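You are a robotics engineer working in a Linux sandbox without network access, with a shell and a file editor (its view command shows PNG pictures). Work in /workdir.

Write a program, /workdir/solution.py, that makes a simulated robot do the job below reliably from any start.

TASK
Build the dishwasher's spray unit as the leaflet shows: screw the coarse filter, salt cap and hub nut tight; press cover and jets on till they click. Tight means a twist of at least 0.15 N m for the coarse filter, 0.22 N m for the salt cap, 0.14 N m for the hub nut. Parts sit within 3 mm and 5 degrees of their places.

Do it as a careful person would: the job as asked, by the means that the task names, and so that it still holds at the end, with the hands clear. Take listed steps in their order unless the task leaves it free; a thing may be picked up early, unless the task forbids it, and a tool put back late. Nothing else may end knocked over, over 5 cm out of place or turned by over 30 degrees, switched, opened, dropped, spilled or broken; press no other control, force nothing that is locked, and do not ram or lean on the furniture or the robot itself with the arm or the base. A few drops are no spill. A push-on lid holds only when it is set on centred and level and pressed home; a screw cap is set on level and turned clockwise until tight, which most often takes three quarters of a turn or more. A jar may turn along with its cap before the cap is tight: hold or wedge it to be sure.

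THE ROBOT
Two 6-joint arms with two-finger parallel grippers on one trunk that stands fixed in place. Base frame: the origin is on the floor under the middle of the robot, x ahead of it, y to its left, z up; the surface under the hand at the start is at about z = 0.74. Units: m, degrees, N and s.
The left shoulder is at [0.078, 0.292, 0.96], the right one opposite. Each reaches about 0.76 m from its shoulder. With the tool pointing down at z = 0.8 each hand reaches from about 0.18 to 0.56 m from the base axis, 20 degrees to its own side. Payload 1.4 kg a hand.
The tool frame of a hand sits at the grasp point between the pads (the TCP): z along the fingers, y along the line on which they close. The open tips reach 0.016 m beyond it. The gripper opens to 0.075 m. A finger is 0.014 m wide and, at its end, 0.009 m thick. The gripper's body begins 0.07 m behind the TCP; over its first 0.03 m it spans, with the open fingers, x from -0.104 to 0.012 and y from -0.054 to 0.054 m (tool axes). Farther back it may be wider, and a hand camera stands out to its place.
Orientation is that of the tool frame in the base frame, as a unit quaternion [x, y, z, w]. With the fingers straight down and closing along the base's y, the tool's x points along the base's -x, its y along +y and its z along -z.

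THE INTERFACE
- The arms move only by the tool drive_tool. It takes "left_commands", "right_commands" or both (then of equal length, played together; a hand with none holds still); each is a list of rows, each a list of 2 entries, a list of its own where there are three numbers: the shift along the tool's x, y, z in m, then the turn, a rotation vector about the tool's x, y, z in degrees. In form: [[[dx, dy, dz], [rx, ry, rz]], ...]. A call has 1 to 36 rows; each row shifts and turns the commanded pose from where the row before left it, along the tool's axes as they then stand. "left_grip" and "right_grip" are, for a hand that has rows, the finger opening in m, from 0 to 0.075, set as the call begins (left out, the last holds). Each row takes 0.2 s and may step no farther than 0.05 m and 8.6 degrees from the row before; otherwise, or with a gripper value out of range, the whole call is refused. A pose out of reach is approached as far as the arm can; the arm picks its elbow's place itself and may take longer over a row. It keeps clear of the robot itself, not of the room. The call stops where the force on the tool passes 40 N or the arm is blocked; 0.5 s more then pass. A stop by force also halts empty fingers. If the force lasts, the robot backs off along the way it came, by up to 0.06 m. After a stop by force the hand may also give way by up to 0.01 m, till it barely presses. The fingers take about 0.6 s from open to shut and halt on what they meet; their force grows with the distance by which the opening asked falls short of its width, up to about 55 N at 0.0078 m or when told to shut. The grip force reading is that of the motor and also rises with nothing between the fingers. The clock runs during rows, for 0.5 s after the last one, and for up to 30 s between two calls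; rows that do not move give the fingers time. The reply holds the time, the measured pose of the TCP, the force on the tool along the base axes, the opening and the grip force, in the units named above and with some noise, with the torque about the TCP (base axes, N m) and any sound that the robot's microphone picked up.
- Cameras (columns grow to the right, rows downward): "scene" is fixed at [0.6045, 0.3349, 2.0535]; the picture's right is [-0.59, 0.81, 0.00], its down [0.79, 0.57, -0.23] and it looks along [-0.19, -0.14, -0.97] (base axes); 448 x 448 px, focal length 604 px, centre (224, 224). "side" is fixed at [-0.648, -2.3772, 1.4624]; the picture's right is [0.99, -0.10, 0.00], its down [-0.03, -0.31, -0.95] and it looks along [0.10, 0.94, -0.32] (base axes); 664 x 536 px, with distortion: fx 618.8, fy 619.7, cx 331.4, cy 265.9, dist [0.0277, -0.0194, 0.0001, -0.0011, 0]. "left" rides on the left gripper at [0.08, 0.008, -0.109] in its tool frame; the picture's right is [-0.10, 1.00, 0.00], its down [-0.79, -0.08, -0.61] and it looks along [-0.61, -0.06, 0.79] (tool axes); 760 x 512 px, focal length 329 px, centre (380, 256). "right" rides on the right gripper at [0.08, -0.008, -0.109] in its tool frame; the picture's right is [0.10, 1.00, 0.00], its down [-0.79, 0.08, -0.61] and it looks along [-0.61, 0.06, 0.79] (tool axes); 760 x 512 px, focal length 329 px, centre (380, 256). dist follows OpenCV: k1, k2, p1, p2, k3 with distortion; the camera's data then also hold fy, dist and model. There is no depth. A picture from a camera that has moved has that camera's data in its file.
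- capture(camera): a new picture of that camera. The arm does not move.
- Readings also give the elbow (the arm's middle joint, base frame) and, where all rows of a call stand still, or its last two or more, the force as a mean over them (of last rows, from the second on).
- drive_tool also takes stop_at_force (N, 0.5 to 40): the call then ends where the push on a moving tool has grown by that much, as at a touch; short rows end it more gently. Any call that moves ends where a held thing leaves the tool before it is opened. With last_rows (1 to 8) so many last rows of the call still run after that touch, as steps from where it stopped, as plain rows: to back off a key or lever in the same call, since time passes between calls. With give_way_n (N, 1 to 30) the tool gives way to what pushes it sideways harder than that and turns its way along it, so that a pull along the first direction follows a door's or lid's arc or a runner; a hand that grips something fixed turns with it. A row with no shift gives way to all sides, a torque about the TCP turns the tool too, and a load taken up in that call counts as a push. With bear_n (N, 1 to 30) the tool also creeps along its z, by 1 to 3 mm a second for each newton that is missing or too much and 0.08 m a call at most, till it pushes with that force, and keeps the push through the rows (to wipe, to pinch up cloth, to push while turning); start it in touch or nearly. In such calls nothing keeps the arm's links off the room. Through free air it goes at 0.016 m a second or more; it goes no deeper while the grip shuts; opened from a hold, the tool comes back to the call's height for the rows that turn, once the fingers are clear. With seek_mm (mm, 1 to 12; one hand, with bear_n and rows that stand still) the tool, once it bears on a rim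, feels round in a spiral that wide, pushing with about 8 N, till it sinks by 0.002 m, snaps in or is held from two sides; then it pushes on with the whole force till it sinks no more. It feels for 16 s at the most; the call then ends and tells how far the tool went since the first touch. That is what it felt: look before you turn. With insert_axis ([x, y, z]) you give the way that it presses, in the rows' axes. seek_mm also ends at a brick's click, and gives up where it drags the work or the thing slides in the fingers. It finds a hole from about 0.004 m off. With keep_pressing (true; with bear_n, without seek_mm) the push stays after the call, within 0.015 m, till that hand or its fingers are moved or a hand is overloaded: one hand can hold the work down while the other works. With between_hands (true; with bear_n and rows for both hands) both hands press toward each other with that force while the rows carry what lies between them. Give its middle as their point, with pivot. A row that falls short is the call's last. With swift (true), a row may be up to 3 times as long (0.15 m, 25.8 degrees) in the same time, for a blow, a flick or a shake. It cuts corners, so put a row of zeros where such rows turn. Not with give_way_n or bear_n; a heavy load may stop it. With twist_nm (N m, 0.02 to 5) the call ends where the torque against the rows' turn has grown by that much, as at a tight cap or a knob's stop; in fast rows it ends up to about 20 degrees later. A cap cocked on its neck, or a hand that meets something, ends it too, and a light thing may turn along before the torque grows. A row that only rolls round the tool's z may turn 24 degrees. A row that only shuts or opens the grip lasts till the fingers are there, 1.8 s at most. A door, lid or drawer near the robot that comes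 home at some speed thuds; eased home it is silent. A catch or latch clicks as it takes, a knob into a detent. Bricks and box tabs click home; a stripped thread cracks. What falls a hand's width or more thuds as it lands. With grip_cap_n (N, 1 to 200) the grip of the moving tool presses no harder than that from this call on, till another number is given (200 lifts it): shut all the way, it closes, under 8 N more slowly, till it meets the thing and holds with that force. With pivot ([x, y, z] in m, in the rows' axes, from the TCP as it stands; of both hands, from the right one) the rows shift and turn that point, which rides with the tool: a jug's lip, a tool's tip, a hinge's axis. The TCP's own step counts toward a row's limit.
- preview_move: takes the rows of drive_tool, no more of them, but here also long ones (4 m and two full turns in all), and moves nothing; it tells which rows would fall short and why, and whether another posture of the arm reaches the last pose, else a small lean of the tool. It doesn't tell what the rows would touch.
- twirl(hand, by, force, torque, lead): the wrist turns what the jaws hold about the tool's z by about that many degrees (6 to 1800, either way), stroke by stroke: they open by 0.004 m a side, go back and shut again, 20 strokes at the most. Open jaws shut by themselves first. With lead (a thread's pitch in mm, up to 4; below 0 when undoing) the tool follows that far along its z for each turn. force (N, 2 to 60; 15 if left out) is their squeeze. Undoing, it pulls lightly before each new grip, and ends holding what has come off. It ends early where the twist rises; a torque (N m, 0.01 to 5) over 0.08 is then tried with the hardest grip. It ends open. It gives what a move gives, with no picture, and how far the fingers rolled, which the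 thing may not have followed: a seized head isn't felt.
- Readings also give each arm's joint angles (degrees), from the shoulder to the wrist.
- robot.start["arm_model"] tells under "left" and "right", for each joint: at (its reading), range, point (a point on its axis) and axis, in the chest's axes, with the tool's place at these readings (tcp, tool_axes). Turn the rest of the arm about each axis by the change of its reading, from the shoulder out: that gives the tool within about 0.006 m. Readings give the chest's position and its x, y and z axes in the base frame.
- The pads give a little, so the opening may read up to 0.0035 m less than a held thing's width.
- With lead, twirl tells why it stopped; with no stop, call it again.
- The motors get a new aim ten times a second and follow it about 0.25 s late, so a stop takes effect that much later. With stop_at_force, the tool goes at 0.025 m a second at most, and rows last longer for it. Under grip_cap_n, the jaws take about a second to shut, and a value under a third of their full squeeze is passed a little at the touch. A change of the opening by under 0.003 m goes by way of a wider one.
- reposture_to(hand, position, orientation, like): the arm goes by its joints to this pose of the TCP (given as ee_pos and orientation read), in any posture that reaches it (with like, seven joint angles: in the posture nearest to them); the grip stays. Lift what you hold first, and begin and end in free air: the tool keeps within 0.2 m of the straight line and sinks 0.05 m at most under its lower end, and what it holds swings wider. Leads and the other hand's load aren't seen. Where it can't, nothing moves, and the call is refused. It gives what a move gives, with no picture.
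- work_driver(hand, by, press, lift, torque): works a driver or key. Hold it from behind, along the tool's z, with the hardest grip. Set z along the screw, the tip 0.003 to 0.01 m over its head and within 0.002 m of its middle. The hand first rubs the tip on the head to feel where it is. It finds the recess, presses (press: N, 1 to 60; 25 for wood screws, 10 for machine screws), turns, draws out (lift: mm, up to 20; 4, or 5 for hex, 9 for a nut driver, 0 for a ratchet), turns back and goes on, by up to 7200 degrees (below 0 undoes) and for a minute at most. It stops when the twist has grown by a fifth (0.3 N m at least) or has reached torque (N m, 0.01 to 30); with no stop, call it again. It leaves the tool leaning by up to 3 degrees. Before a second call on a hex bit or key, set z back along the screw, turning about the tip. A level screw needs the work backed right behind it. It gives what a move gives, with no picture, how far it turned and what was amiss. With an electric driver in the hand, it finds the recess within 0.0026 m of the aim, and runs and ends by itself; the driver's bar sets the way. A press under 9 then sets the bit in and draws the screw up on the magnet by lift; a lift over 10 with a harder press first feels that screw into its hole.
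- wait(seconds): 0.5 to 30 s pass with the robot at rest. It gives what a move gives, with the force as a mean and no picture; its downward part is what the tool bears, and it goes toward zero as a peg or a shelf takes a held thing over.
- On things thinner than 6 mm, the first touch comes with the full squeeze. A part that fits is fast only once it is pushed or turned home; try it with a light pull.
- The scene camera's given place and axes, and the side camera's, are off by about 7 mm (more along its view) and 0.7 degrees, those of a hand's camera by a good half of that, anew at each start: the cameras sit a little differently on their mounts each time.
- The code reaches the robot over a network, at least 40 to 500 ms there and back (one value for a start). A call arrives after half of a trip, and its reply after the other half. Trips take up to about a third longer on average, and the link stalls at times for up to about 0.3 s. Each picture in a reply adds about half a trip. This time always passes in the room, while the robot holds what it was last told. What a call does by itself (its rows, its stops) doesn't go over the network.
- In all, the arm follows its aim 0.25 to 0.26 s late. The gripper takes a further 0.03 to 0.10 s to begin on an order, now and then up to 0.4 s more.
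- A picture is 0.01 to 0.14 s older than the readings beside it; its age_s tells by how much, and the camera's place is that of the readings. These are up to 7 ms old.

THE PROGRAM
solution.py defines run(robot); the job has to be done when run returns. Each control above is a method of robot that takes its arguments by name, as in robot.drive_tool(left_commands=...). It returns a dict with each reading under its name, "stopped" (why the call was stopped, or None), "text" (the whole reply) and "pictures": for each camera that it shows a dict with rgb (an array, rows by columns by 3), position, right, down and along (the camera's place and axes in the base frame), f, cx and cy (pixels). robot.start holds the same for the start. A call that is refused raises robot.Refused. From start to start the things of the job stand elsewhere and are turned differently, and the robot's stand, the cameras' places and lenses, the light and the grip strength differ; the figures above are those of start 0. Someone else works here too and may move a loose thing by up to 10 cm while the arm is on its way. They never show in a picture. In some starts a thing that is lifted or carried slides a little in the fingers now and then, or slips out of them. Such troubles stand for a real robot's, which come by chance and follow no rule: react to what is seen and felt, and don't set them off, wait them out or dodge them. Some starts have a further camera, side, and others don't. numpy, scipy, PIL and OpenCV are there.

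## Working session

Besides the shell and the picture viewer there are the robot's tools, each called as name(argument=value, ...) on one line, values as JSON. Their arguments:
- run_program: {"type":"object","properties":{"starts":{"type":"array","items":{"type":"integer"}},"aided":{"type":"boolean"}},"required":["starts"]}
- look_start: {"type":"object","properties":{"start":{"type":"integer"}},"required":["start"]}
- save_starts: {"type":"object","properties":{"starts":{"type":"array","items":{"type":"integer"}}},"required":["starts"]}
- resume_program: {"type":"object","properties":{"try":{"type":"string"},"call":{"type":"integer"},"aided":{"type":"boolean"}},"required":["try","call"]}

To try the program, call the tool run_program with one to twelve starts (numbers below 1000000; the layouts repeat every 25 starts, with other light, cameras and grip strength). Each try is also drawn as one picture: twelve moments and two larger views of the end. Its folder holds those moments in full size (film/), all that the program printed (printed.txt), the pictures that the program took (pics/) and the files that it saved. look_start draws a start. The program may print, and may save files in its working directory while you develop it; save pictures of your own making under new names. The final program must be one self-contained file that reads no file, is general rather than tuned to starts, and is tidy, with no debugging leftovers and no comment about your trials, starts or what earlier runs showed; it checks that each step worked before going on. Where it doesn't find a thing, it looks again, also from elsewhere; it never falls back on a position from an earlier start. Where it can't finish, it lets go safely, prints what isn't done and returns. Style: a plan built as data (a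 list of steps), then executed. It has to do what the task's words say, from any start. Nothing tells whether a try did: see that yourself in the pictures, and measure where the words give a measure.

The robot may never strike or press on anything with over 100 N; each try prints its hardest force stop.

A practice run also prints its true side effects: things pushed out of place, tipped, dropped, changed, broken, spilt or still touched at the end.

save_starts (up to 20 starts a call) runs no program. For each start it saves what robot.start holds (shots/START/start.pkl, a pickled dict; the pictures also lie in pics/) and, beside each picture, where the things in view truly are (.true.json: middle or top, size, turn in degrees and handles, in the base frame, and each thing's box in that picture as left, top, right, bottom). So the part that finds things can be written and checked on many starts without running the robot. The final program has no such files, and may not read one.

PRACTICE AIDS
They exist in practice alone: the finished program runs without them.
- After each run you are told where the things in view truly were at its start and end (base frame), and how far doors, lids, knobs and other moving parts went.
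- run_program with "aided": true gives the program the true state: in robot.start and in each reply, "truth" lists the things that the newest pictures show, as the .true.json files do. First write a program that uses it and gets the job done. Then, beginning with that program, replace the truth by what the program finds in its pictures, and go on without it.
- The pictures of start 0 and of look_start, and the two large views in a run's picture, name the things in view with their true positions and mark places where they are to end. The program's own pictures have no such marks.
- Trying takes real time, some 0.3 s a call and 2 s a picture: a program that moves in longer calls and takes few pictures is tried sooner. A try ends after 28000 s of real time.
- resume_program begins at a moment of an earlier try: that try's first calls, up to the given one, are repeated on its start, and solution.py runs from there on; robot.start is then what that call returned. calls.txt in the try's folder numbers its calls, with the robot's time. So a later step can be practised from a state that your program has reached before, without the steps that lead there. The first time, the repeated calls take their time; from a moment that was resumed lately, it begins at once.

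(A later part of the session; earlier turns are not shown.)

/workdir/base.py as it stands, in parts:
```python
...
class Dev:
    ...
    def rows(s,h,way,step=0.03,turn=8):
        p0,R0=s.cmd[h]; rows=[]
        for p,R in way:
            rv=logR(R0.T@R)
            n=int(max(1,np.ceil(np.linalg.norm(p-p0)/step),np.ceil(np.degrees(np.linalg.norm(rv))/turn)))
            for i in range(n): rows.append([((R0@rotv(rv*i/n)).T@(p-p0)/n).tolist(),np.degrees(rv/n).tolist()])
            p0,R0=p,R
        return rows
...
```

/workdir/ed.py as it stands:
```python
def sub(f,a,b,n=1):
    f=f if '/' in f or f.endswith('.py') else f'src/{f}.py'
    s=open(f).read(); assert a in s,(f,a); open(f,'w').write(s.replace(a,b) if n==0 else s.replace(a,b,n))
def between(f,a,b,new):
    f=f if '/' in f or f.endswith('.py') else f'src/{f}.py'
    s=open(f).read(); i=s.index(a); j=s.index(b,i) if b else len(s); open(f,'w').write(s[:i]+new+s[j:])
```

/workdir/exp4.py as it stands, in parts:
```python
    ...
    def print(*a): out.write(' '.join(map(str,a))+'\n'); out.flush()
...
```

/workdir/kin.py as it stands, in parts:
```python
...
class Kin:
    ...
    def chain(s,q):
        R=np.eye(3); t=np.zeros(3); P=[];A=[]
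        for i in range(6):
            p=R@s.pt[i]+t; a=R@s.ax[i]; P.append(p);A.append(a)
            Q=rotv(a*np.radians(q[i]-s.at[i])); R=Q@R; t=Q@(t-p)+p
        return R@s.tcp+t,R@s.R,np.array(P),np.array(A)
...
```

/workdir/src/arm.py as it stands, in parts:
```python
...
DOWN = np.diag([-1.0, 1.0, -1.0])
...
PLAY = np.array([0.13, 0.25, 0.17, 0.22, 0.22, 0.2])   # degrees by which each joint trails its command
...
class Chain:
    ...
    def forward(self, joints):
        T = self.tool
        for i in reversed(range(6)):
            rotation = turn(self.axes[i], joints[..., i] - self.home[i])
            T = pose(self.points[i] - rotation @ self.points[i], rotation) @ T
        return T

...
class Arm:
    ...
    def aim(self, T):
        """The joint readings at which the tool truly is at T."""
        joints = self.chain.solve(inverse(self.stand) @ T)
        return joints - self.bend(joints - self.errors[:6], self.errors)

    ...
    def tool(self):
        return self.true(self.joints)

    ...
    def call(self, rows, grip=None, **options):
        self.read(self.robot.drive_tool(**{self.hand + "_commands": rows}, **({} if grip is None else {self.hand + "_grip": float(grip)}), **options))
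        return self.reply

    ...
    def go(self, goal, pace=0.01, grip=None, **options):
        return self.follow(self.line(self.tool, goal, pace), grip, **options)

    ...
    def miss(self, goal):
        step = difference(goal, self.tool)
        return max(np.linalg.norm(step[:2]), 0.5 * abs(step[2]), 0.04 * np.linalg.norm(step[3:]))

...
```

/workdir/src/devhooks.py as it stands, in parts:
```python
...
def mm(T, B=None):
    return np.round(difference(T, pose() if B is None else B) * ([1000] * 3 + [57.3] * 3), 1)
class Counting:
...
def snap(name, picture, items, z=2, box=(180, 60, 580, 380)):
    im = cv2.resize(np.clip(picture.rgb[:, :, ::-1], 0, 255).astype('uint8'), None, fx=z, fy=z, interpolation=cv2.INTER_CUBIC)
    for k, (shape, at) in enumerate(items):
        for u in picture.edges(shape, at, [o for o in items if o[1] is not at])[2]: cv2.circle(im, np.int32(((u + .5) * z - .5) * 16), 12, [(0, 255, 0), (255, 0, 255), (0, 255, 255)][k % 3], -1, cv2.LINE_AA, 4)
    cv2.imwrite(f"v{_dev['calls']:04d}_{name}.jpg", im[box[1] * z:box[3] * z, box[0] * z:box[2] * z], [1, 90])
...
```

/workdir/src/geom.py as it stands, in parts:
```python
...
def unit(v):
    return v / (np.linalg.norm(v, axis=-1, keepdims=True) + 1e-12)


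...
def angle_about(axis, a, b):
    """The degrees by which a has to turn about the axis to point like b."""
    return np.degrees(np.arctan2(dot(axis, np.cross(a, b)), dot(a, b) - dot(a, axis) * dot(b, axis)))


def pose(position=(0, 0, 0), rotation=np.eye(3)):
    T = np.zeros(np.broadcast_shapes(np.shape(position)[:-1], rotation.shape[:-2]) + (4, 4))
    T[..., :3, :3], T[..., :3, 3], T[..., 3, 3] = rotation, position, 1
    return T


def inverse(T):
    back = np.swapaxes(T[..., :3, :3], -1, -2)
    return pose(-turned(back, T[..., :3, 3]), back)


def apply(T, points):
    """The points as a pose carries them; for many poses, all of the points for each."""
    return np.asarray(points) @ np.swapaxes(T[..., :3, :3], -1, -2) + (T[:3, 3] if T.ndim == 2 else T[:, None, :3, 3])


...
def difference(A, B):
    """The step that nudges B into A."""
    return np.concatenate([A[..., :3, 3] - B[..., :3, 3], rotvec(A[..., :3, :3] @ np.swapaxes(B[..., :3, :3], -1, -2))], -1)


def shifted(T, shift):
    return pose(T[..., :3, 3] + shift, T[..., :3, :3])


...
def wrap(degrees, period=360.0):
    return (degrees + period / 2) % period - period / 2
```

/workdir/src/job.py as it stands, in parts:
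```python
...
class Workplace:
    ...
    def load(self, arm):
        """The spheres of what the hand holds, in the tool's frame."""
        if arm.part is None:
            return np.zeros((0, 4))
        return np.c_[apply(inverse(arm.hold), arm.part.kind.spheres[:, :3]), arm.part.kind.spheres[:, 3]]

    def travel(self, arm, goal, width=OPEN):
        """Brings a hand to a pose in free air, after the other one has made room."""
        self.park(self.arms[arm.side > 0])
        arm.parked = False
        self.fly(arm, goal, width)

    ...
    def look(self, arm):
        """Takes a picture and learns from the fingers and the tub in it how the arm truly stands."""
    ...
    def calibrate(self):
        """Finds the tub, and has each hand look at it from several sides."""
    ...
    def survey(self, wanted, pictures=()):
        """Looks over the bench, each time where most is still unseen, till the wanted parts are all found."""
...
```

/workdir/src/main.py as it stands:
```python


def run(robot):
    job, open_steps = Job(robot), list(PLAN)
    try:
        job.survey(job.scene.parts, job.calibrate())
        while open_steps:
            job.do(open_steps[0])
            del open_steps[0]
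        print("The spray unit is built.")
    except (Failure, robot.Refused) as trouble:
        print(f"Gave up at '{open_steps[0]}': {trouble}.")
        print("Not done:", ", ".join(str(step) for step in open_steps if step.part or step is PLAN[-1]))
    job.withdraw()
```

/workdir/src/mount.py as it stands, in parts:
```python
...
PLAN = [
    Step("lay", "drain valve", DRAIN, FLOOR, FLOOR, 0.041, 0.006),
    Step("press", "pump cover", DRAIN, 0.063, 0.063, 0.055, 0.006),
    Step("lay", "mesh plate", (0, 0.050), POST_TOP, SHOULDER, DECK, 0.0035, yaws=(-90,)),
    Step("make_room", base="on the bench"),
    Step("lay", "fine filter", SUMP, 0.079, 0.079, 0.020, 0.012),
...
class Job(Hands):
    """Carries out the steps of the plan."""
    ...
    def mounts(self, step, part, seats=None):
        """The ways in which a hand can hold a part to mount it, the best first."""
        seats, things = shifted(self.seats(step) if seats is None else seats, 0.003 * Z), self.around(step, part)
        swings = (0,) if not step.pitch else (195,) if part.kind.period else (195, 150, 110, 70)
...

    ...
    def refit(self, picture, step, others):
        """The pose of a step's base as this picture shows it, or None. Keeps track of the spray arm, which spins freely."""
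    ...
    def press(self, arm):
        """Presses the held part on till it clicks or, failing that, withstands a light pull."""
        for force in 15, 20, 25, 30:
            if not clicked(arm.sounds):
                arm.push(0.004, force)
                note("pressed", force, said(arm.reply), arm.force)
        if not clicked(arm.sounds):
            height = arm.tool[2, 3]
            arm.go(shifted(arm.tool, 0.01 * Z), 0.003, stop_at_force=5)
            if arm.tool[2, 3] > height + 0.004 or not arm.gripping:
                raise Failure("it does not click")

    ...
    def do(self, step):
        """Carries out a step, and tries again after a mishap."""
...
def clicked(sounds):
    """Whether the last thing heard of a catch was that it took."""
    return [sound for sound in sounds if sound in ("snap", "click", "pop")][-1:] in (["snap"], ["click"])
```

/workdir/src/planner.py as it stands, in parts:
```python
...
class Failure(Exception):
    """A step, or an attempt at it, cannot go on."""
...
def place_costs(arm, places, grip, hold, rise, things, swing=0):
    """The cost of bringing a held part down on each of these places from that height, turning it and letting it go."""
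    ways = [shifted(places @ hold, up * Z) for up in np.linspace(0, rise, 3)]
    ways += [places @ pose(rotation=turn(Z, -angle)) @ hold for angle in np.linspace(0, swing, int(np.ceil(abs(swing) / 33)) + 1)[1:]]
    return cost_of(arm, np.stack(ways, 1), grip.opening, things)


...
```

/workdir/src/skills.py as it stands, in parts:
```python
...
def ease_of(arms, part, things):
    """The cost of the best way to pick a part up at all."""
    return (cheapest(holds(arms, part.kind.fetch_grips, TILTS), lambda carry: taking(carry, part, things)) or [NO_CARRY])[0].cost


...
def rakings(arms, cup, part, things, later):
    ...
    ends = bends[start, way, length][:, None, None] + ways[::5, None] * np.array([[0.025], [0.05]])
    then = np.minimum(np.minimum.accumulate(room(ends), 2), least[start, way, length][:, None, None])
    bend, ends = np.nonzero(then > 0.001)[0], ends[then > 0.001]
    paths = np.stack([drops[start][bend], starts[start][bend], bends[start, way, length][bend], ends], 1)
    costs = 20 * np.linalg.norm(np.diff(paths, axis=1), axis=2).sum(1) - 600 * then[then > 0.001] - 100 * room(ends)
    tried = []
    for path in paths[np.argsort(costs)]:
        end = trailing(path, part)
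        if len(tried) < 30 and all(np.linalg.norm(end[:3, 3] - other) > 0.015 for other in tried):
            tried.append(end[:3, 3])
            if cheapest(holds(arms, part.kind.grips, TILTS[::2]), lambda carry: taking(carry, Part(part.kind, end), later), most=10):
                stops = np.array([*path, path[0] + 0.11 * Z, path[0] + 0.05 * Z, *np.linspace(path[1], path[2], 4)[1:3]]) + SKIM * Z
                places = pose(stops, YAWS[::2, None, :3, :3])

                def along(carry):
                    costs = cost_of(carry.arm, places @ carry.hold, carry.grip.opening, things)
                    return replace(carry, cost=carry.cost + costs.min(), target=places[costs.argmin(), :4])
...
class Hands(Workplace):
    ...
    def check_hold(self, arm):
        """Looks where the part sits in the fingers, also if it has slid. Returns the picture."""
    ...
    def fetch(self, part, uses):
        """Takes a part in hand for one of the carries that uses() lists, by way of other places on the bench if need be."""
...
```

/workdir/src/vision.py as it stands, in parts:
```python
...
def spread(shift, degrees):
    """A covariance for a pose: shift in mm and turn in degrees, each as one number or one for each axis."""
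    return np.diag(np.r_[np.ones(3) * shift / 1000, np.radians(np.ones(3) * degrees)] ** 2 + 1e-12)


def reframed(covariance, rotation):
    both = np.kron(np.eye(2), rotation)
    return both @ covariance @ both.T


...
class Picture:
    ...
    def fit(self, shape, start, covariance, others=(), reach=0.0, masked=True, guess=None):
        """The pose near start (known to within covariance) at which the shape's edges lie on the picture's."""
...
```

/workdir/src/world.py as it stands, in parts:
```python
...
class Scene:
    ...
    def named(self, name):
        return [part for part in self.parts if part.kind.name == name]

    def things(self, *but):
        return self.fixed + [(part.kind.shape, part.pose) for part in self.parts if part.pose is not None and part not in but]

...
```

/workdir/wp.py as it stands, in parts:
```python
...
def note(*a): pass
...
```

```bash
cd /workdir; python3 - <<'EOF'
from ed import *
sub('skills','if len(tried) < 30 and all(','if len(tried) < 90 and all(')
sub('mount','''        if not clicked(arm.sounds):
            height = arm.tool[2, 3]
            arm.go(shifted(arm.tool, 0.01 * Z), 0.003, stop_at_force=5)
            if arm.tool[2, 3] > height + 0.004 or not arm.gripping:
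                raise Failure("it does not click")
''','''        if not clicked(arm.sounds):
            raise Failure("it does not click")
''')
sub('mount','till it clicks or, failing that, withstands a light pull."""','till it clicks."""')
EOF
python3 wp.py 4
cat > exp13.py <<'EOF'

def dither(arm, goal, amps=(1.5, 1.3, 1.15, 1.0, 0.85, 0.7, 0.55), n=2):
    target = arm.aim(goal); commands = [arm.joints + PLAY * arm.leaning]
    signs = np.array([1, 1, 1, 1, 1, 1])
    for k, a in enumerate(amps): commands += [target + (-1) ** k * a * PLAY * signs] * n
    commands += [target]
    arm.leaning = np.zeros(6)
    poses = arm.chain.forward(np.array(commands)); rows = []
    for A, B in zip(poses, poses[1:]):
        step = difference(B, A); back = A[:3, :3].T
        rows.append([(back @ step[:3]).tolist(), np.degrees(back @ step[3:]).tolist()])
    arm.call(rows)

def jet_probe(w):
    w.survey(w.scene.parts, w.calibrate())
    for step in PLAN[8:12]: w.do(step)
    for s in PLAN[:8]:
        if s.part: w.placed[s] = None
    spray = w.scene.named('spray arm')[0]
    step = PLAN[12]
    part = min(w.scene.named(step.part), key=lambda p: ease_of(w.arms, p, w.scene.things(p)))
    carry = w.fetch(part, lambda: w.mounts(step, part)); arm = carry.arm
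    offs = [(0, 0), (0, 0), (1, 0), (-1, 0), (0, 1), (0, -1), (2, 0), (-2, 0), (0, 2), (0, -2), (0, 0), (3, 0), (-3, 0)]
    for rnd in range(2):
      for k, off in enumerate(offs):
        st = step if rnd == 0 else PLAN[14]
        base = w.base(st)[1]
        seats = shifted(w.seats(st), .003 * Z)
        costs = place_costs(arm, seats, arm.grip, arm.hold, .017, w.scene.things())
        rel = np.array([angle_about(Z, base[:3, 0], s[:3, 0]) for s in seats])
        want = 90 if rnd == 0 else 45
        costs += np.abs(wrap(np.abs(wrap(rel, 180)) - want)) / 5
        target = seats[costs.argmin()]
        seat = inverse(base) @ shifted(target, -0.003 * Z)
        for _ in range(2):
            over = shifted(w.base(st)[1] @ seat, 0.017 * Z)
            w.travel(arm, over @ arm.hold)
            picture = w.check_hold(arm)
            base = w.refit(picture, st, w.scene.things() + [(arm.part.kind.shape, arm.held)])
            if base is not None and np.linalg.norm((base @ seat - arm.held)[:2, 3]) < 0.004: break
        if base is None: note('nobase'); continue
        seat = base @ seat
        def rel_(): return np.round(np.r_[(arm.held - seat)[:3, 3] @ np.c_[unit(arm.tool[:3, 0] * (1, 1, 0)), arm.tool[:3, 1], Z] * 1000], 1)
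        shift = (off[0] * unit(arm.tool[:3, 0] * (1, 1, 0)) + off[1] * arm.tool[:3, 1]) / 1000
        goal = shifted(seat, 0.009 * Z + shift) @ arm.hold
        log = []
        arm.go(goal, 0.005); log.append(rel_())
        for _ in range(3):
            dither(arm, goal); log.append(rel_())
            if arm.miss(goal) < 0.0003: break
        note('TRIAL', rnd, off, 'rel %.0f' % rel[costs.argmin()], *log)
        arm.sounds.clear(); log = []
        cmd = arm.tool; q0 = arm.joints; lead = arm.leaning.copy(); total = 0
        for d in (2, 2, 2, 2, 3, 4, 5, 6, 6, 6):
            if not total: arm.go(shifted(arm.tool, -d / 1000 * Z), 0.002)
            else: arm.call([[(arm.tool[:3, :3].T @ (-d / 2000 * Z)).tolist(), [0, 0, 0]]] * 2)
            total += d
            log.append('%d:%s f%.0f%s' % (total, rel_(), arm.force[2], arm.sounds or ''))
            if total == 15 or clicked(arm.sounds) or total == 38:
                shot = w.look(arm); pic = w.picture(arm, shot)
                sp = pic.fit(spray.kind.shape, base, spread(1, (1, 2, 3)), [(arm.part.kind.shape, arm.held)] + w.scene.things(spray)[:1], reach=12)
                jt = pic.fit(arm.part.kind.shape, arm.held, reframed(spread((2, .6, .8), (.5, 1, 0)), arm.tool[:3, :3]), reach=6)
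                peg = apply(sp.pose, (*st.xy, st.seat))
                log.append('<arm %.2f %s jet-peg %s>' % (sp.share, mm(sp.pose, base)[3:], np.round((jt.pose[:3, 3] - peg) @ np.c_[unit(arm.tool[:3, 0] * (1, 1, 0)), arm.tool[:3, 1], Z] * 1000, 1)))
                snap('touch', pic, [(arm.part.kind.shape, jt.pose), (spray.kind.shape, sp.pose)], 2, (280, 130, 480, 280))
            if clicked(arm.sounds): break
        note('  DOWN', *log)
        snapped = clicked(arm.sounds); log = []
        for d in (total - 8, 8, 8, 8, 8, 8, 8):
            arm.call([[(arm.tool[:3, :3].T @ (d / 3000 * Z)).tolist(), [0, 0, 0]]] * 3)
            log.append('%s f%.0f%s' % (rel_(), arm.force[2], arm.sounds or ''))
            if rel_()[2] > 11: break
        arm.leaning = np.sign(arm.aim(shifted(arm.tool, .01 * Z)) - arm.aim(arm.tool))
        note('  UP', 'SNAP' if snapped else 'miss', arm.width, *log)
        if not arm.gripping or rel_()[2] < 8: note('lost'); return

_full = run
def run(robot):
    x = robot.start["left_ee_pos"]
    if any(np.allclose(x, y, atol=0.003) for y in PROBES):
        try: jet_probe(Job(Counting(robot, robot.start)))
        except Failure as f: print('probe failed', f)
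    else: _full(robot)
EOF
python3 - <<'EOF'
import pickle
for s in (1,2,21,24,9,13,4,5,22,16,3,10): print(s,pickle.load(open(f'/workdir/shots/{s}/start.pkl','rb'))['left_ee_pos'])
EOF
```

```text
4 47s >mesh:l19 mesh:L14 [ >fine:r8 >fine:l3 RAKE [-97.  55.] [[-111.0, 56.0], [-111.0, 56.0], [-111.0, 191.0], [-68.0, 216.0]]  ] coarse:L6t10 salt:R6t10s150 FAIL white jet[-106.  -15.] >white:r12
1 [0.2561, 0.0964, 1.0156]
2 [0.3049, 0.1357, 1.0162]
21 [0.2675, 0.452, 1.0149]
24 [0.279, 0.4362, 1.0156]
9 [0.2659, 0.0654, 1.0161]
13 [0.2551, 0.0974, 1.016]
4 [0.3072, 0.2993, 1.0148]
5 [0.3008, 0.1394, 1.015]
22 [0.3069, 0.2991, 0.8842]
16 [0.2823, 0.432, 1.014]
3 [0.2954, 0.4063, 1.0134]
10 [0.3051, 0.3005, 1.0154]
```

```bash
cd /workdir; ls; wc -l src/*; cat mk.sh
```

```text
__pycache__
an1.py
an10.py
an11.py
an12.py
an13.py
an14.py
an15.py
an16.py
an17.py
an18.py
an19.py
an2.py
an20.py
an21.py
an22.py
an23.py
an24.py
an25.py
an26.py
an27.py
an28.py
an29.py
an3.py
an30.py
an31.py
an32.py
an33.py
an34.py
an35.py
an4.py
an5.py
an6.py
an7.py
an8.py
an9.py
ba0.py
ba1.py
base.py
cal0.py
dev.py
ed.py
exp1.py
exp10.py
exp11.py
exp12.py
exp13.py
exp2.py
exp3.py
exp4.py
exp5.py
exp6.py
exp7.py
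exp8.py
exp9.py
f.sh
grip0.py
grip1.py
hgt.py
ins.py
kin.py
mk.sh
mont.py
mv.py
nt.sh
old
ov.py
pics
refine.py
runs
shape_old.py
shots
solution.py
src
start0
stat1.py
stat2.py
stiff0.py
t_arm.py
t_tub.py
tmp
truth.py
wp.py
wpa.sh
     1 src/ORDER
   272 src/arm.py
    51 src/devhooks.py
    81 src/geom.py
   126 src/job.py
    14 src/main.py
    73 src/models.py
   349 src/mount.py
   148 src/parts.py
   139 src/planner.py
   104 src/shape.py
   286 src/skills.py
   255 src/vision.py
    77 src/world.py
  1976 total
#!/bin/bash
# mk.sh [tail.py] : development build
cd /workdir; (for m in $(cat src/ORDER) devhooks; do cat src/$m.py; done; cat src/main.py; echo; echo "_run = run
def run(robot): _run(Counting(robot, robot.start))"; for f in "$@"; do cat $f; done) > solution.py; python3 -m py_compile solution.py
```

```bash
cd /workdir; cat src/mount.py
```

```text
# ---------------------------------------------------------------- the plan

@dataclass(frozen=True)
class Step:
    """A part goes on a base, at a point of it. The heights are those of the part's foot in the base's frame."""
    action: str          # lay, press or screw a part; or make_room, or align
    part: str = ""
    xy: tuple = (0, 0)
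    clear: float = 0.0   # above this nothing is in its way
    entry: float = 0.0   # here it meets the close fit
    seat: float = 0.0    # here it is home
    slack: float = 0.0   # it is surely in the fit when it is no higher than this over its seat
    yaws: tuple = ()
    torque: float = 0.0
    pitch: float = 0.0
    base: str = "tub"

    def __str__(self):
        return f"{self.action.replace('_', ' ')} {self.part or self.base}"


PLAN = [
    Step("lay", "drain valve", DRAIN, FLOOR, FLOOR, 0.041, 0.006),
    Step("press", "pump cover", DRAIN, 0.063, 0.063, 0.055, 0.006),
    Step("lay", "mesh plate", (0, 0.050), POST_TOP, SHOULDER, DECK, 0.0035, yaws=(-90,)),
    Step("make_room", base="on the bench"),
    Step("lay", "fine filter", SUMP, 0.079, 0.079, 0.020, 0.012),
    Step("screw", "coarse filter", SUMP, 0.086, 0.086, 0.0455, 0.007, torque=0.15, pitch=0.004),
    Step("lay", "salt seal", NECK, NECK_TOP, NECK_TOP, DECK, 0.008),
    Step("screw", "salt cap", NECK, NECK_TOP, NECK_TOP, 0.080, 0.011, torque=0.22, pitch=0.003),
    Step("lay", "bearing washer", (0, 0), POST_TOP, POST_TOP, SHOULDER, 0.010),
    Step("lay", "spray arm", (0, 0), POST_TOP, POST_TOP, 0.104, 0.008, yaws=(90, -90)),
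    Step("screw", "hub nut", (0, 0), POST_TOP, POST_TOP, 0.120, 0.013, torque=0.14, pitch=0.002),
    Step("align", base="spray arm"),
    *(Step("press", jet, (end * peg, 0), PEG_TOP, PEG_TOP, BLADE_TOP, 0.003, base="spray arm")
      for jet, peg in zip(("orange jet", "white jet"), PEGS) for end in (1, -1)),
    Step("align", base="spray arm")]
MOUNTS = [step for step in PLAN if step.part]


# ---------------------------------------------------------------- mounting

class Job(Hands):
    """Carries out the steps of the plan."""

    def __init__(self, robot):
        super().__init__(robot)
        self.placed = {}   # the part that sits in each step's fit

    def base(self, step):
        """The shape and pose of what a step's part goes on."""
        if step.base == "tub":
            return TUB, pose()
        earlier = next(other for other in MOUNTS if other.part == step.base)
        return KINDS[step.base].shape, self.placed[earlier].pose if earlier in self.placed else self.seats(earlier)[0]

    def seats(self, step):
        turns = pose(rotation=turn(Z, np.array(step.yaws, float))) if step.yaws else YAWS
        return self.base(step)[1] @ pose((*step.xy, step.seat)) @ turns

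    def around(self, step, part):
        """The things that will stand around a part when its step has come."""
        earlier = [other for other in MOUNTS[:MOUNTS.index(step)] if other.part != step.part and other not in self.placed]
        gone = [other for before in earlier for other in self.scene.named(before.part)]
        return self.scene.things(part, *gone) + [(KINDS[other.part].shape, self.seats(other)[0]) for other in earlier]

    def mounts(self, step, part, seats=None):
        """The ways in which a hand can hold a part to mount it, the best first."""
        seats, things = shifted(self.seats(step) if seats is None else seats, 0.003 * Z), self.around(step, part)
        swings = (0,) if not step.pitch else (195,) if part.kind.period else (195, 150, 110, 70)
        carries = holds(self.arms, [grip for grip in part.kind.grips if grip.mounts], (0, 10) if step.pitch else (0, 10, -10, 20, 34, 43), swings, 1 / 55)
        return cheapest(carries, lambda carry: leaving(carry, seats, step.clear - step.seat + 0.012, things), 40)

    def make_room(self, _):
        """Moves each part now that would be hard to take by the time of its step."""
        cup = self.scene.named(CUP)[0]
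        self.survey([part for part in self.scene.parts if part.loose])
        for step in {step.part: step for step in MOUNTS if step not in self.placed}.values():
            for part in (part for part in self.scene.named(step.part) if part.pose is not None):
                later = self.around(step, part)
                then = ease_of(self.arms, part, later)
                now = ease_of(self.arms, part, self.scene.things(part)) if then > 12 else then

                def uses():
                    return rakings(self.arms, cup, part, self.scene.things(part), self.around(step, part))
                if now > 22 and part.kind.radius < 0.02 and cup.pose is not None and uses():
                    self.rake(cup, part, uses)
                elif now < then - 4:
                    fetch = relay(part, fetches_of(self.arms, part, self.scene.things(part)), self.mounts(step, part), self.scene.things(part), later)
                    if fetch.arm:
                        self.pick(part, fetch)
                        self.lay_aside(fetch.arm, fetch.target)

    def refit(self, picture, step, others):
        """The pose of a step's base as this picture shows it, or None. Keeps track of the spray arm, which spins freely."""
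        shape, at = self.base(step)
        doubt, others = spread(1, (0.3, 0.3, 0.2 if shape is TUB else 2)), [thing for thing in others if thing[0] is not shape]
        fit = picture.fit(shape, at, doubt, others, reach=4)
        if shape is not TUB and not fit.good(0.75, 40):
            starts = at @ pose(rotation=turn(Z, np.arange(-90, 90, 1.5)))
            start = max(starts, key=lambda at: picture.sweep(shape, at, 3, others)[0] * min(len(picture.edges(shape, at, others)[0]), 80))
            fit = picture.fit(shape, start, doubt, others, reach=4)
        note("base %.2f %d" % (fit.share, fit.count), mm(fit.pose, at))
        if not fit.good(0.7, 40):
            return at if shape is TUB else None
        if shape is not TUB:
            self.scene.named(step.base)[0].pose = pose(at[:3, 3], turn(Z, heading(fit.pose)))
        return fit.pose

    def present(self, arm, step, target):
        """Brings the held part to just over its fit, by what the camera shows of both. Returns its seat."""
        seat = inverse(self.base(step)[1]) @ shifted(target, -0.003 * Z)
        for _ in range(3):
            over = shifted(self.base(step)[1] @ seat, (step.clear - step.seat + 0.012) * Z)
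            self.travel(arm, over @ arm.hold)
            picture = self.check_hold(arm)
            base = self.refit(picture, step, self.scene.things() + [(arm.part.kind.shape, arm.held)])
            if base is not None and np.linalg.norm((base @ seat - arm.held)[:2, 3]) < 0.012:
                break
        else:
            raise Failure("its place is not to be seen")
        snap("over", picture, [(arm.part.kind.shape, arm.held), (self.base(step)[0], base)], 1, (130, 30, 630, 380))
        seat = base @ seat
        for height, tolerance in (step.clear, 0.002), (step.entry, 0.0004):
            goal = shifted(seat, (height - step.seat + 0.0025) * Z) @ arm.hold
            arm.go(goal, 0.005, stop_at_force=8) if arm.miss(goal) > 0.002 else None
            arm.settle(goal, tolerance)
        note("presented", mm(arm.held, seat))
        return seat

    def lower(self, arm, step, seat):
        """Lowers the held part into its fit, and feels for the opening wherever it stays short."""
        def gap():
            return arm.held[2, 3] - seat[2, 3]
        sought = 0
        for force in 8, 12, 12, 12, 12, 12:
            before = gap()
            arm.push(max(before, 0), force)
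            note("lowered", force, said(arm.reply), mm(arm.held, seat), arm.force)
            self.check_grip(arm)
            if gap() < (0.002 if step.action == "lay" else step.slack) or before - gap() < 0.001 and gap() < step.slack:
                return
            if before - gap() < 0.001:
                if sought == 2:
                    break
                sought += 1
                arm.call([STILL] * 3, bear_n=10, seek_mm=2 + 2 * sought, insert_axis=(-arm.tool[2, :3]).tolist())
                note("sought", said(arm.reply), mm(arm.held, seat), arm.force)
                arm.relax()
        if gap() > step.slack:
            raise Failure("it does not go into its fit")

    def press(self, arm):
        """Presses the held part on till it clicks."""
        for force in 15, 20, 25, 30:
            if not clicked(arm.sounds):
                arm.push(0.004, force)
                note("pressed", force, said(arm.reply), arm.force)
        if not clicked(arm.sounds):
            raise Failure("it does not click")

    def stroke(self, arm, degrees, pace, bear=0.0, **options):
        """Turns the held part clockwise, with the command that much lower. Returns how far, and whether it was stopped."""
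        before, angles = heading(arm.tool), np.linspace(0, degrees, int(abs(degrees) / pace) + 2)[1:]
        tools = pose(arm.held[:3, 3], turn(Z, -angles)) @ pose(-arm.held[:3, 3]) @ arm.tool
        stopped = arm.follow(arm.aim(shifted(tools, -np.minimum(0.002 * np.arange(1, len(angles) + 1), bear)[:, None] * Z)), **options)
        self.check_grip(arm)
        return (before - heading(arm.tool) + 20) % 360 - 20, bool(stopped)

    def regrip(self, arm, degrees, foot):
        """Lets go of a part on its thread and takes it again with the hand turned back."""
        arm.relax()
        held, lift = pose(foot, turn(Z, heading(arm.held))), 0.016 * bool(arm.part.kind.period) * Z
        arm.call([STILL], arm.grip.opening)
        ways = shifted(held, lift) @ pose(rotation=turn(Z, degrees * eased(degrees, 8)[:, 0])) @ arm.hold
        arm.go(shifted(held, lift) @ arm.hold, 0.008)
        arm.follow(arm.aim(ways))
        if lift.any():
            arm.settle(ways[-1], 0.001, 4)
            arm.go(shifted(ways[-1], -lift), 0.005, stop_at_force=8)
        arm.settle(shifted(ways[-1], -lift), 0.001, 4)
        arm.call([STILL], 0)
        self.check_grip(arm)

    def screw(self, arm, step, seat, swing):
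        """Runs the held part down its thread in long strokes, and goes on in small steps till the twist is well over the one asked."""
        period, rise = arm.part.kind.period, np.clip(arm.held[2, 3] - seat[2, 3], 0, step.slack)
        done, total, snug, twists = 0.0, 0.0, False, []
        arm.call([STILL], 0, grip_cap_n=200)
        for _ in range(150):
            if done > swing - 12:
                self.regrip(arm, period or done, seat[:3, 3] + max(0.001, rise - step.pitch * total / 360) * Z)
                done -= period or done
                note("regripped", arm.width, mm(arm.held, seat))
            if snug:
                went = self.stroke(arm, 2, 1.1)[0]
                twists.append(arm.twist)
                snug = len(twists) < 4 or max(twists[-2:]) > 0.13
            else:
                went, snug = self.stroke(arm, swing - done, 6, 0.005, twist_nm=0.12)
                snug, twists = snug or arm.twist > 0.2, []
            done, total = done + went, total + went
            note("turned %.0f" % total, snug, mm(arm.held, seat)[:3], arm.force, arm.reply[arm.hand + "_moment"], arm.sounds)
            if len(twists) > 1 and min(twists[-2:]) > step.torque + 0.17:
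                return
            if total > 360 * (step.slack / step.pitch + 1):
                break
        raise Failure("it does not get tight")

    def sighted(self, picture, step, part):
        """Where a picture shows a part that was put in its fit, or None."""
        seat = inverse(self.base(step)[1]) @ part.pose
        base = self.refit(picture, step, self.scene.things())
        if base is None:
            return None
        part.pose = self.base(step)[1] @ seat
        doubt = spread((2, 2, 4 if step.pitch else 2), (1, 1, 3 * bool(part.kind.period)))
        fit = picture.fit(part.kind.shape, base @ seat, doubt, self.scene.things(part), reach=12 if step.pitch else 6)
        note("mounted %.2f %d" % (fit.share, fit.count), mm(fit.pose, base @ seat))
        snap("done", picture, [(part.kind.shape, fit.pose), (self.base(step)[0], base)], 1, (130, 30, 630, 380))
        return self.base(step)[1] @ inverse(base) @ fit.pose if fit.good(0.45) else None

    def inspect(self, arm, step, part):
        """Where a part sits in its fit. If it shows neither from here nor from two other sides, it is taken for lost."""
        for yaws in None, range(0, 360, 15), range(-60, 61, 15):
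            view = yaws and self.facing(arm, part.pose[:3, 3], 0.1 if yaws.start else 0.13, yaws, part)
            if view is not None:
                self.travel(arm, view)
            found = self.sighted(self.picture(arm, self.look(arm)), step, part)
            if found is not None:
                return found
        part.pose, part.loose = None, True
        del self.placed[step]
        raise Failure("it has not stayed in its place")

    def insert(self, step):
        """Fetches a part for a step and lowers it into its fit. Returns the carry and the part's seat."""
        parts = [part for part in self.scene.named(step.part) if part.loose]
        self.survey(parts)
        parts = [part for part in parts if part.pose is not None]
        if not parts:
            raise Failure("it is nowhere to be seen")
        part = min(parts, key=lambda part: np.linalg.norm(part.pose[:3, 3] - self.seats(step)[0, :3, 3]))
        carry = self.fetch(part, lambda: self.mounts(step, part))
        seat = self.present(carry.arm, step, carry.target)
        carry.arm.sounds.clear()
        self.lower(carry.arm, step, seat)
        if step.action == "press":
            self.press(carry.arm)
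        self.placed[step], part.pose = part, pose(apply(self.base(step)[1], (*step.xy, step.seat)), turn(Z, heading(seat)))
        return carry, seat

    def retake(self, step, part):
        """Grips a part again that sits on its thread. Returns the carry and the part's seat."""
        seat = part.pose
        found = self.inspect(min(self.arms, key=lambda arm: arm.parked), step, part)
        carries = self.mounts(step, part, pose(seat[None, :3, 3], found[:3, :3]) if part.kind.period else None)
        if not carries:
            raise Failure("no hand can take it again")
        part.pose = pose((*seat[:2, 3], found[2, 3]), carries[0].target[:3, :3])
        try:
            self.hover(part, carries[0])
            self.close_on(part, carries[0])
        finally:
            part.pose = seat
        return carries[0], seat

    def mount(self, step):
        if step not in self.placed or step.pitch:
            carry, seat = self.retake(step, self.placed[step]) if step in self.placed else self.insert(step)
            try:
                if step.pitch:
                    self.screw(carry.arm, step, seat, carry.swing)
            finally:
                if step.pitch:
                    self.placed[step].pose[:3, :3] = turn(Z, heading(carry.arm.held))
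                self.release(carry.arm)
        part = self.placed[step]
        found = self.inspect(min(self.arms, key=lambda arm: arm.parked), step, part)
        if found[2, 3] > part.pose[2, 3] + 0.004:
            raise Failure("it does not sit home")

    def align(self, step):
        """Turns the spray arm on its post till it lies along the tub."""
        part = self.scene.named(step.base)[0]
        for _ in range(6):
            before, things = heading(part.pose), self.scene.things(part)
            carries = cheapest(holds(self.arms, part.kind.grips[:1], (0, 10, 20), (wrap(before - 90, 180),)), lambda carry: leaving(carry, part.pose[None], 0.05, things))
            if not carries:
                break
            arm = carries[0].arm
            self.hover(part, carries[0])
            if self.refit(self.picture(arm, self.look(arm)), step, self.scene.things()) is None:
                continue
            error = wrap(heading(part.pose) - 90, 180)
            note("align", error)
            if abs(error) < 1.5:
                return
            if abs(wrap(heading(part.pose) - before)) < 10:
                self.close_on(part, carries[0])
                self.stroke(arm, error, 3)
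                arm.settle(pose(part.pose[:3, 3], turn(Z, heading(part.pose) - error)) @ arm.hold, 0.0005, 4)
                part.pose = pose(part.pose[:3, 3], turn(Z, heading(arm.held)))
                self.release(arm)
        raise Failure("it does not lie along the tub")

    def recover(self, arm):
        """Frees a hand after a mishap."""
        arm.relax()
        part = arm.part
        if part in self.placed.values():
            self.release(arm)
        elif part and arm.gripping:
            arm.go(shifted(arm.tool, 0.06 * Z), 0.008, stop_at_force=15)
            carry, things = Carry(0, arm, arm.grip, arm.hold), self.scene.things()
            spot = relay(part, [carry], [carry], things, things).target
            if spot is not None:
                self.lay_aside(arm, spot)
        elif part:
            part.pose, part.loose, arm.part = None, True, None
        if arm.tool[2, 3] < 0.15:
            arm.go(arm.tool @ pose(-0.04 * Z), 0.01, stop_at_force=15)

    def do(self, step):
        """Carries out a step, and tries again after a mishap."""
        for left in reversed(range(6)):
            try:
                for arm in self.arms if left < 5 else ():
                    self.recover(arm)
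                return self.mount(step) if step.part else getattr(self, step.action)(step)
            except Failure as failure:
                note("FAILURE", step, failure)
                if not left and step.action != "make_room":
                    raise

    def withdraw(self):
        """Sets down whatever the hands still hold and takes them clear of the work."""
        for action, arm in product((self.recover, self.park), self.arms):
            try:
                action(arm)
            except (Failure, self.robot.Refused) as trouble:
                print(f"The {arm.hand} hand could not withdraw: {trouble}.")


def clicked(sounds):
    """Whether the last thing heard of a catch was that it took."""
    return [sound for sound in sounds if sound in ("snap", "click", "pop")][-1:] in (["snap"], ["click"])
```

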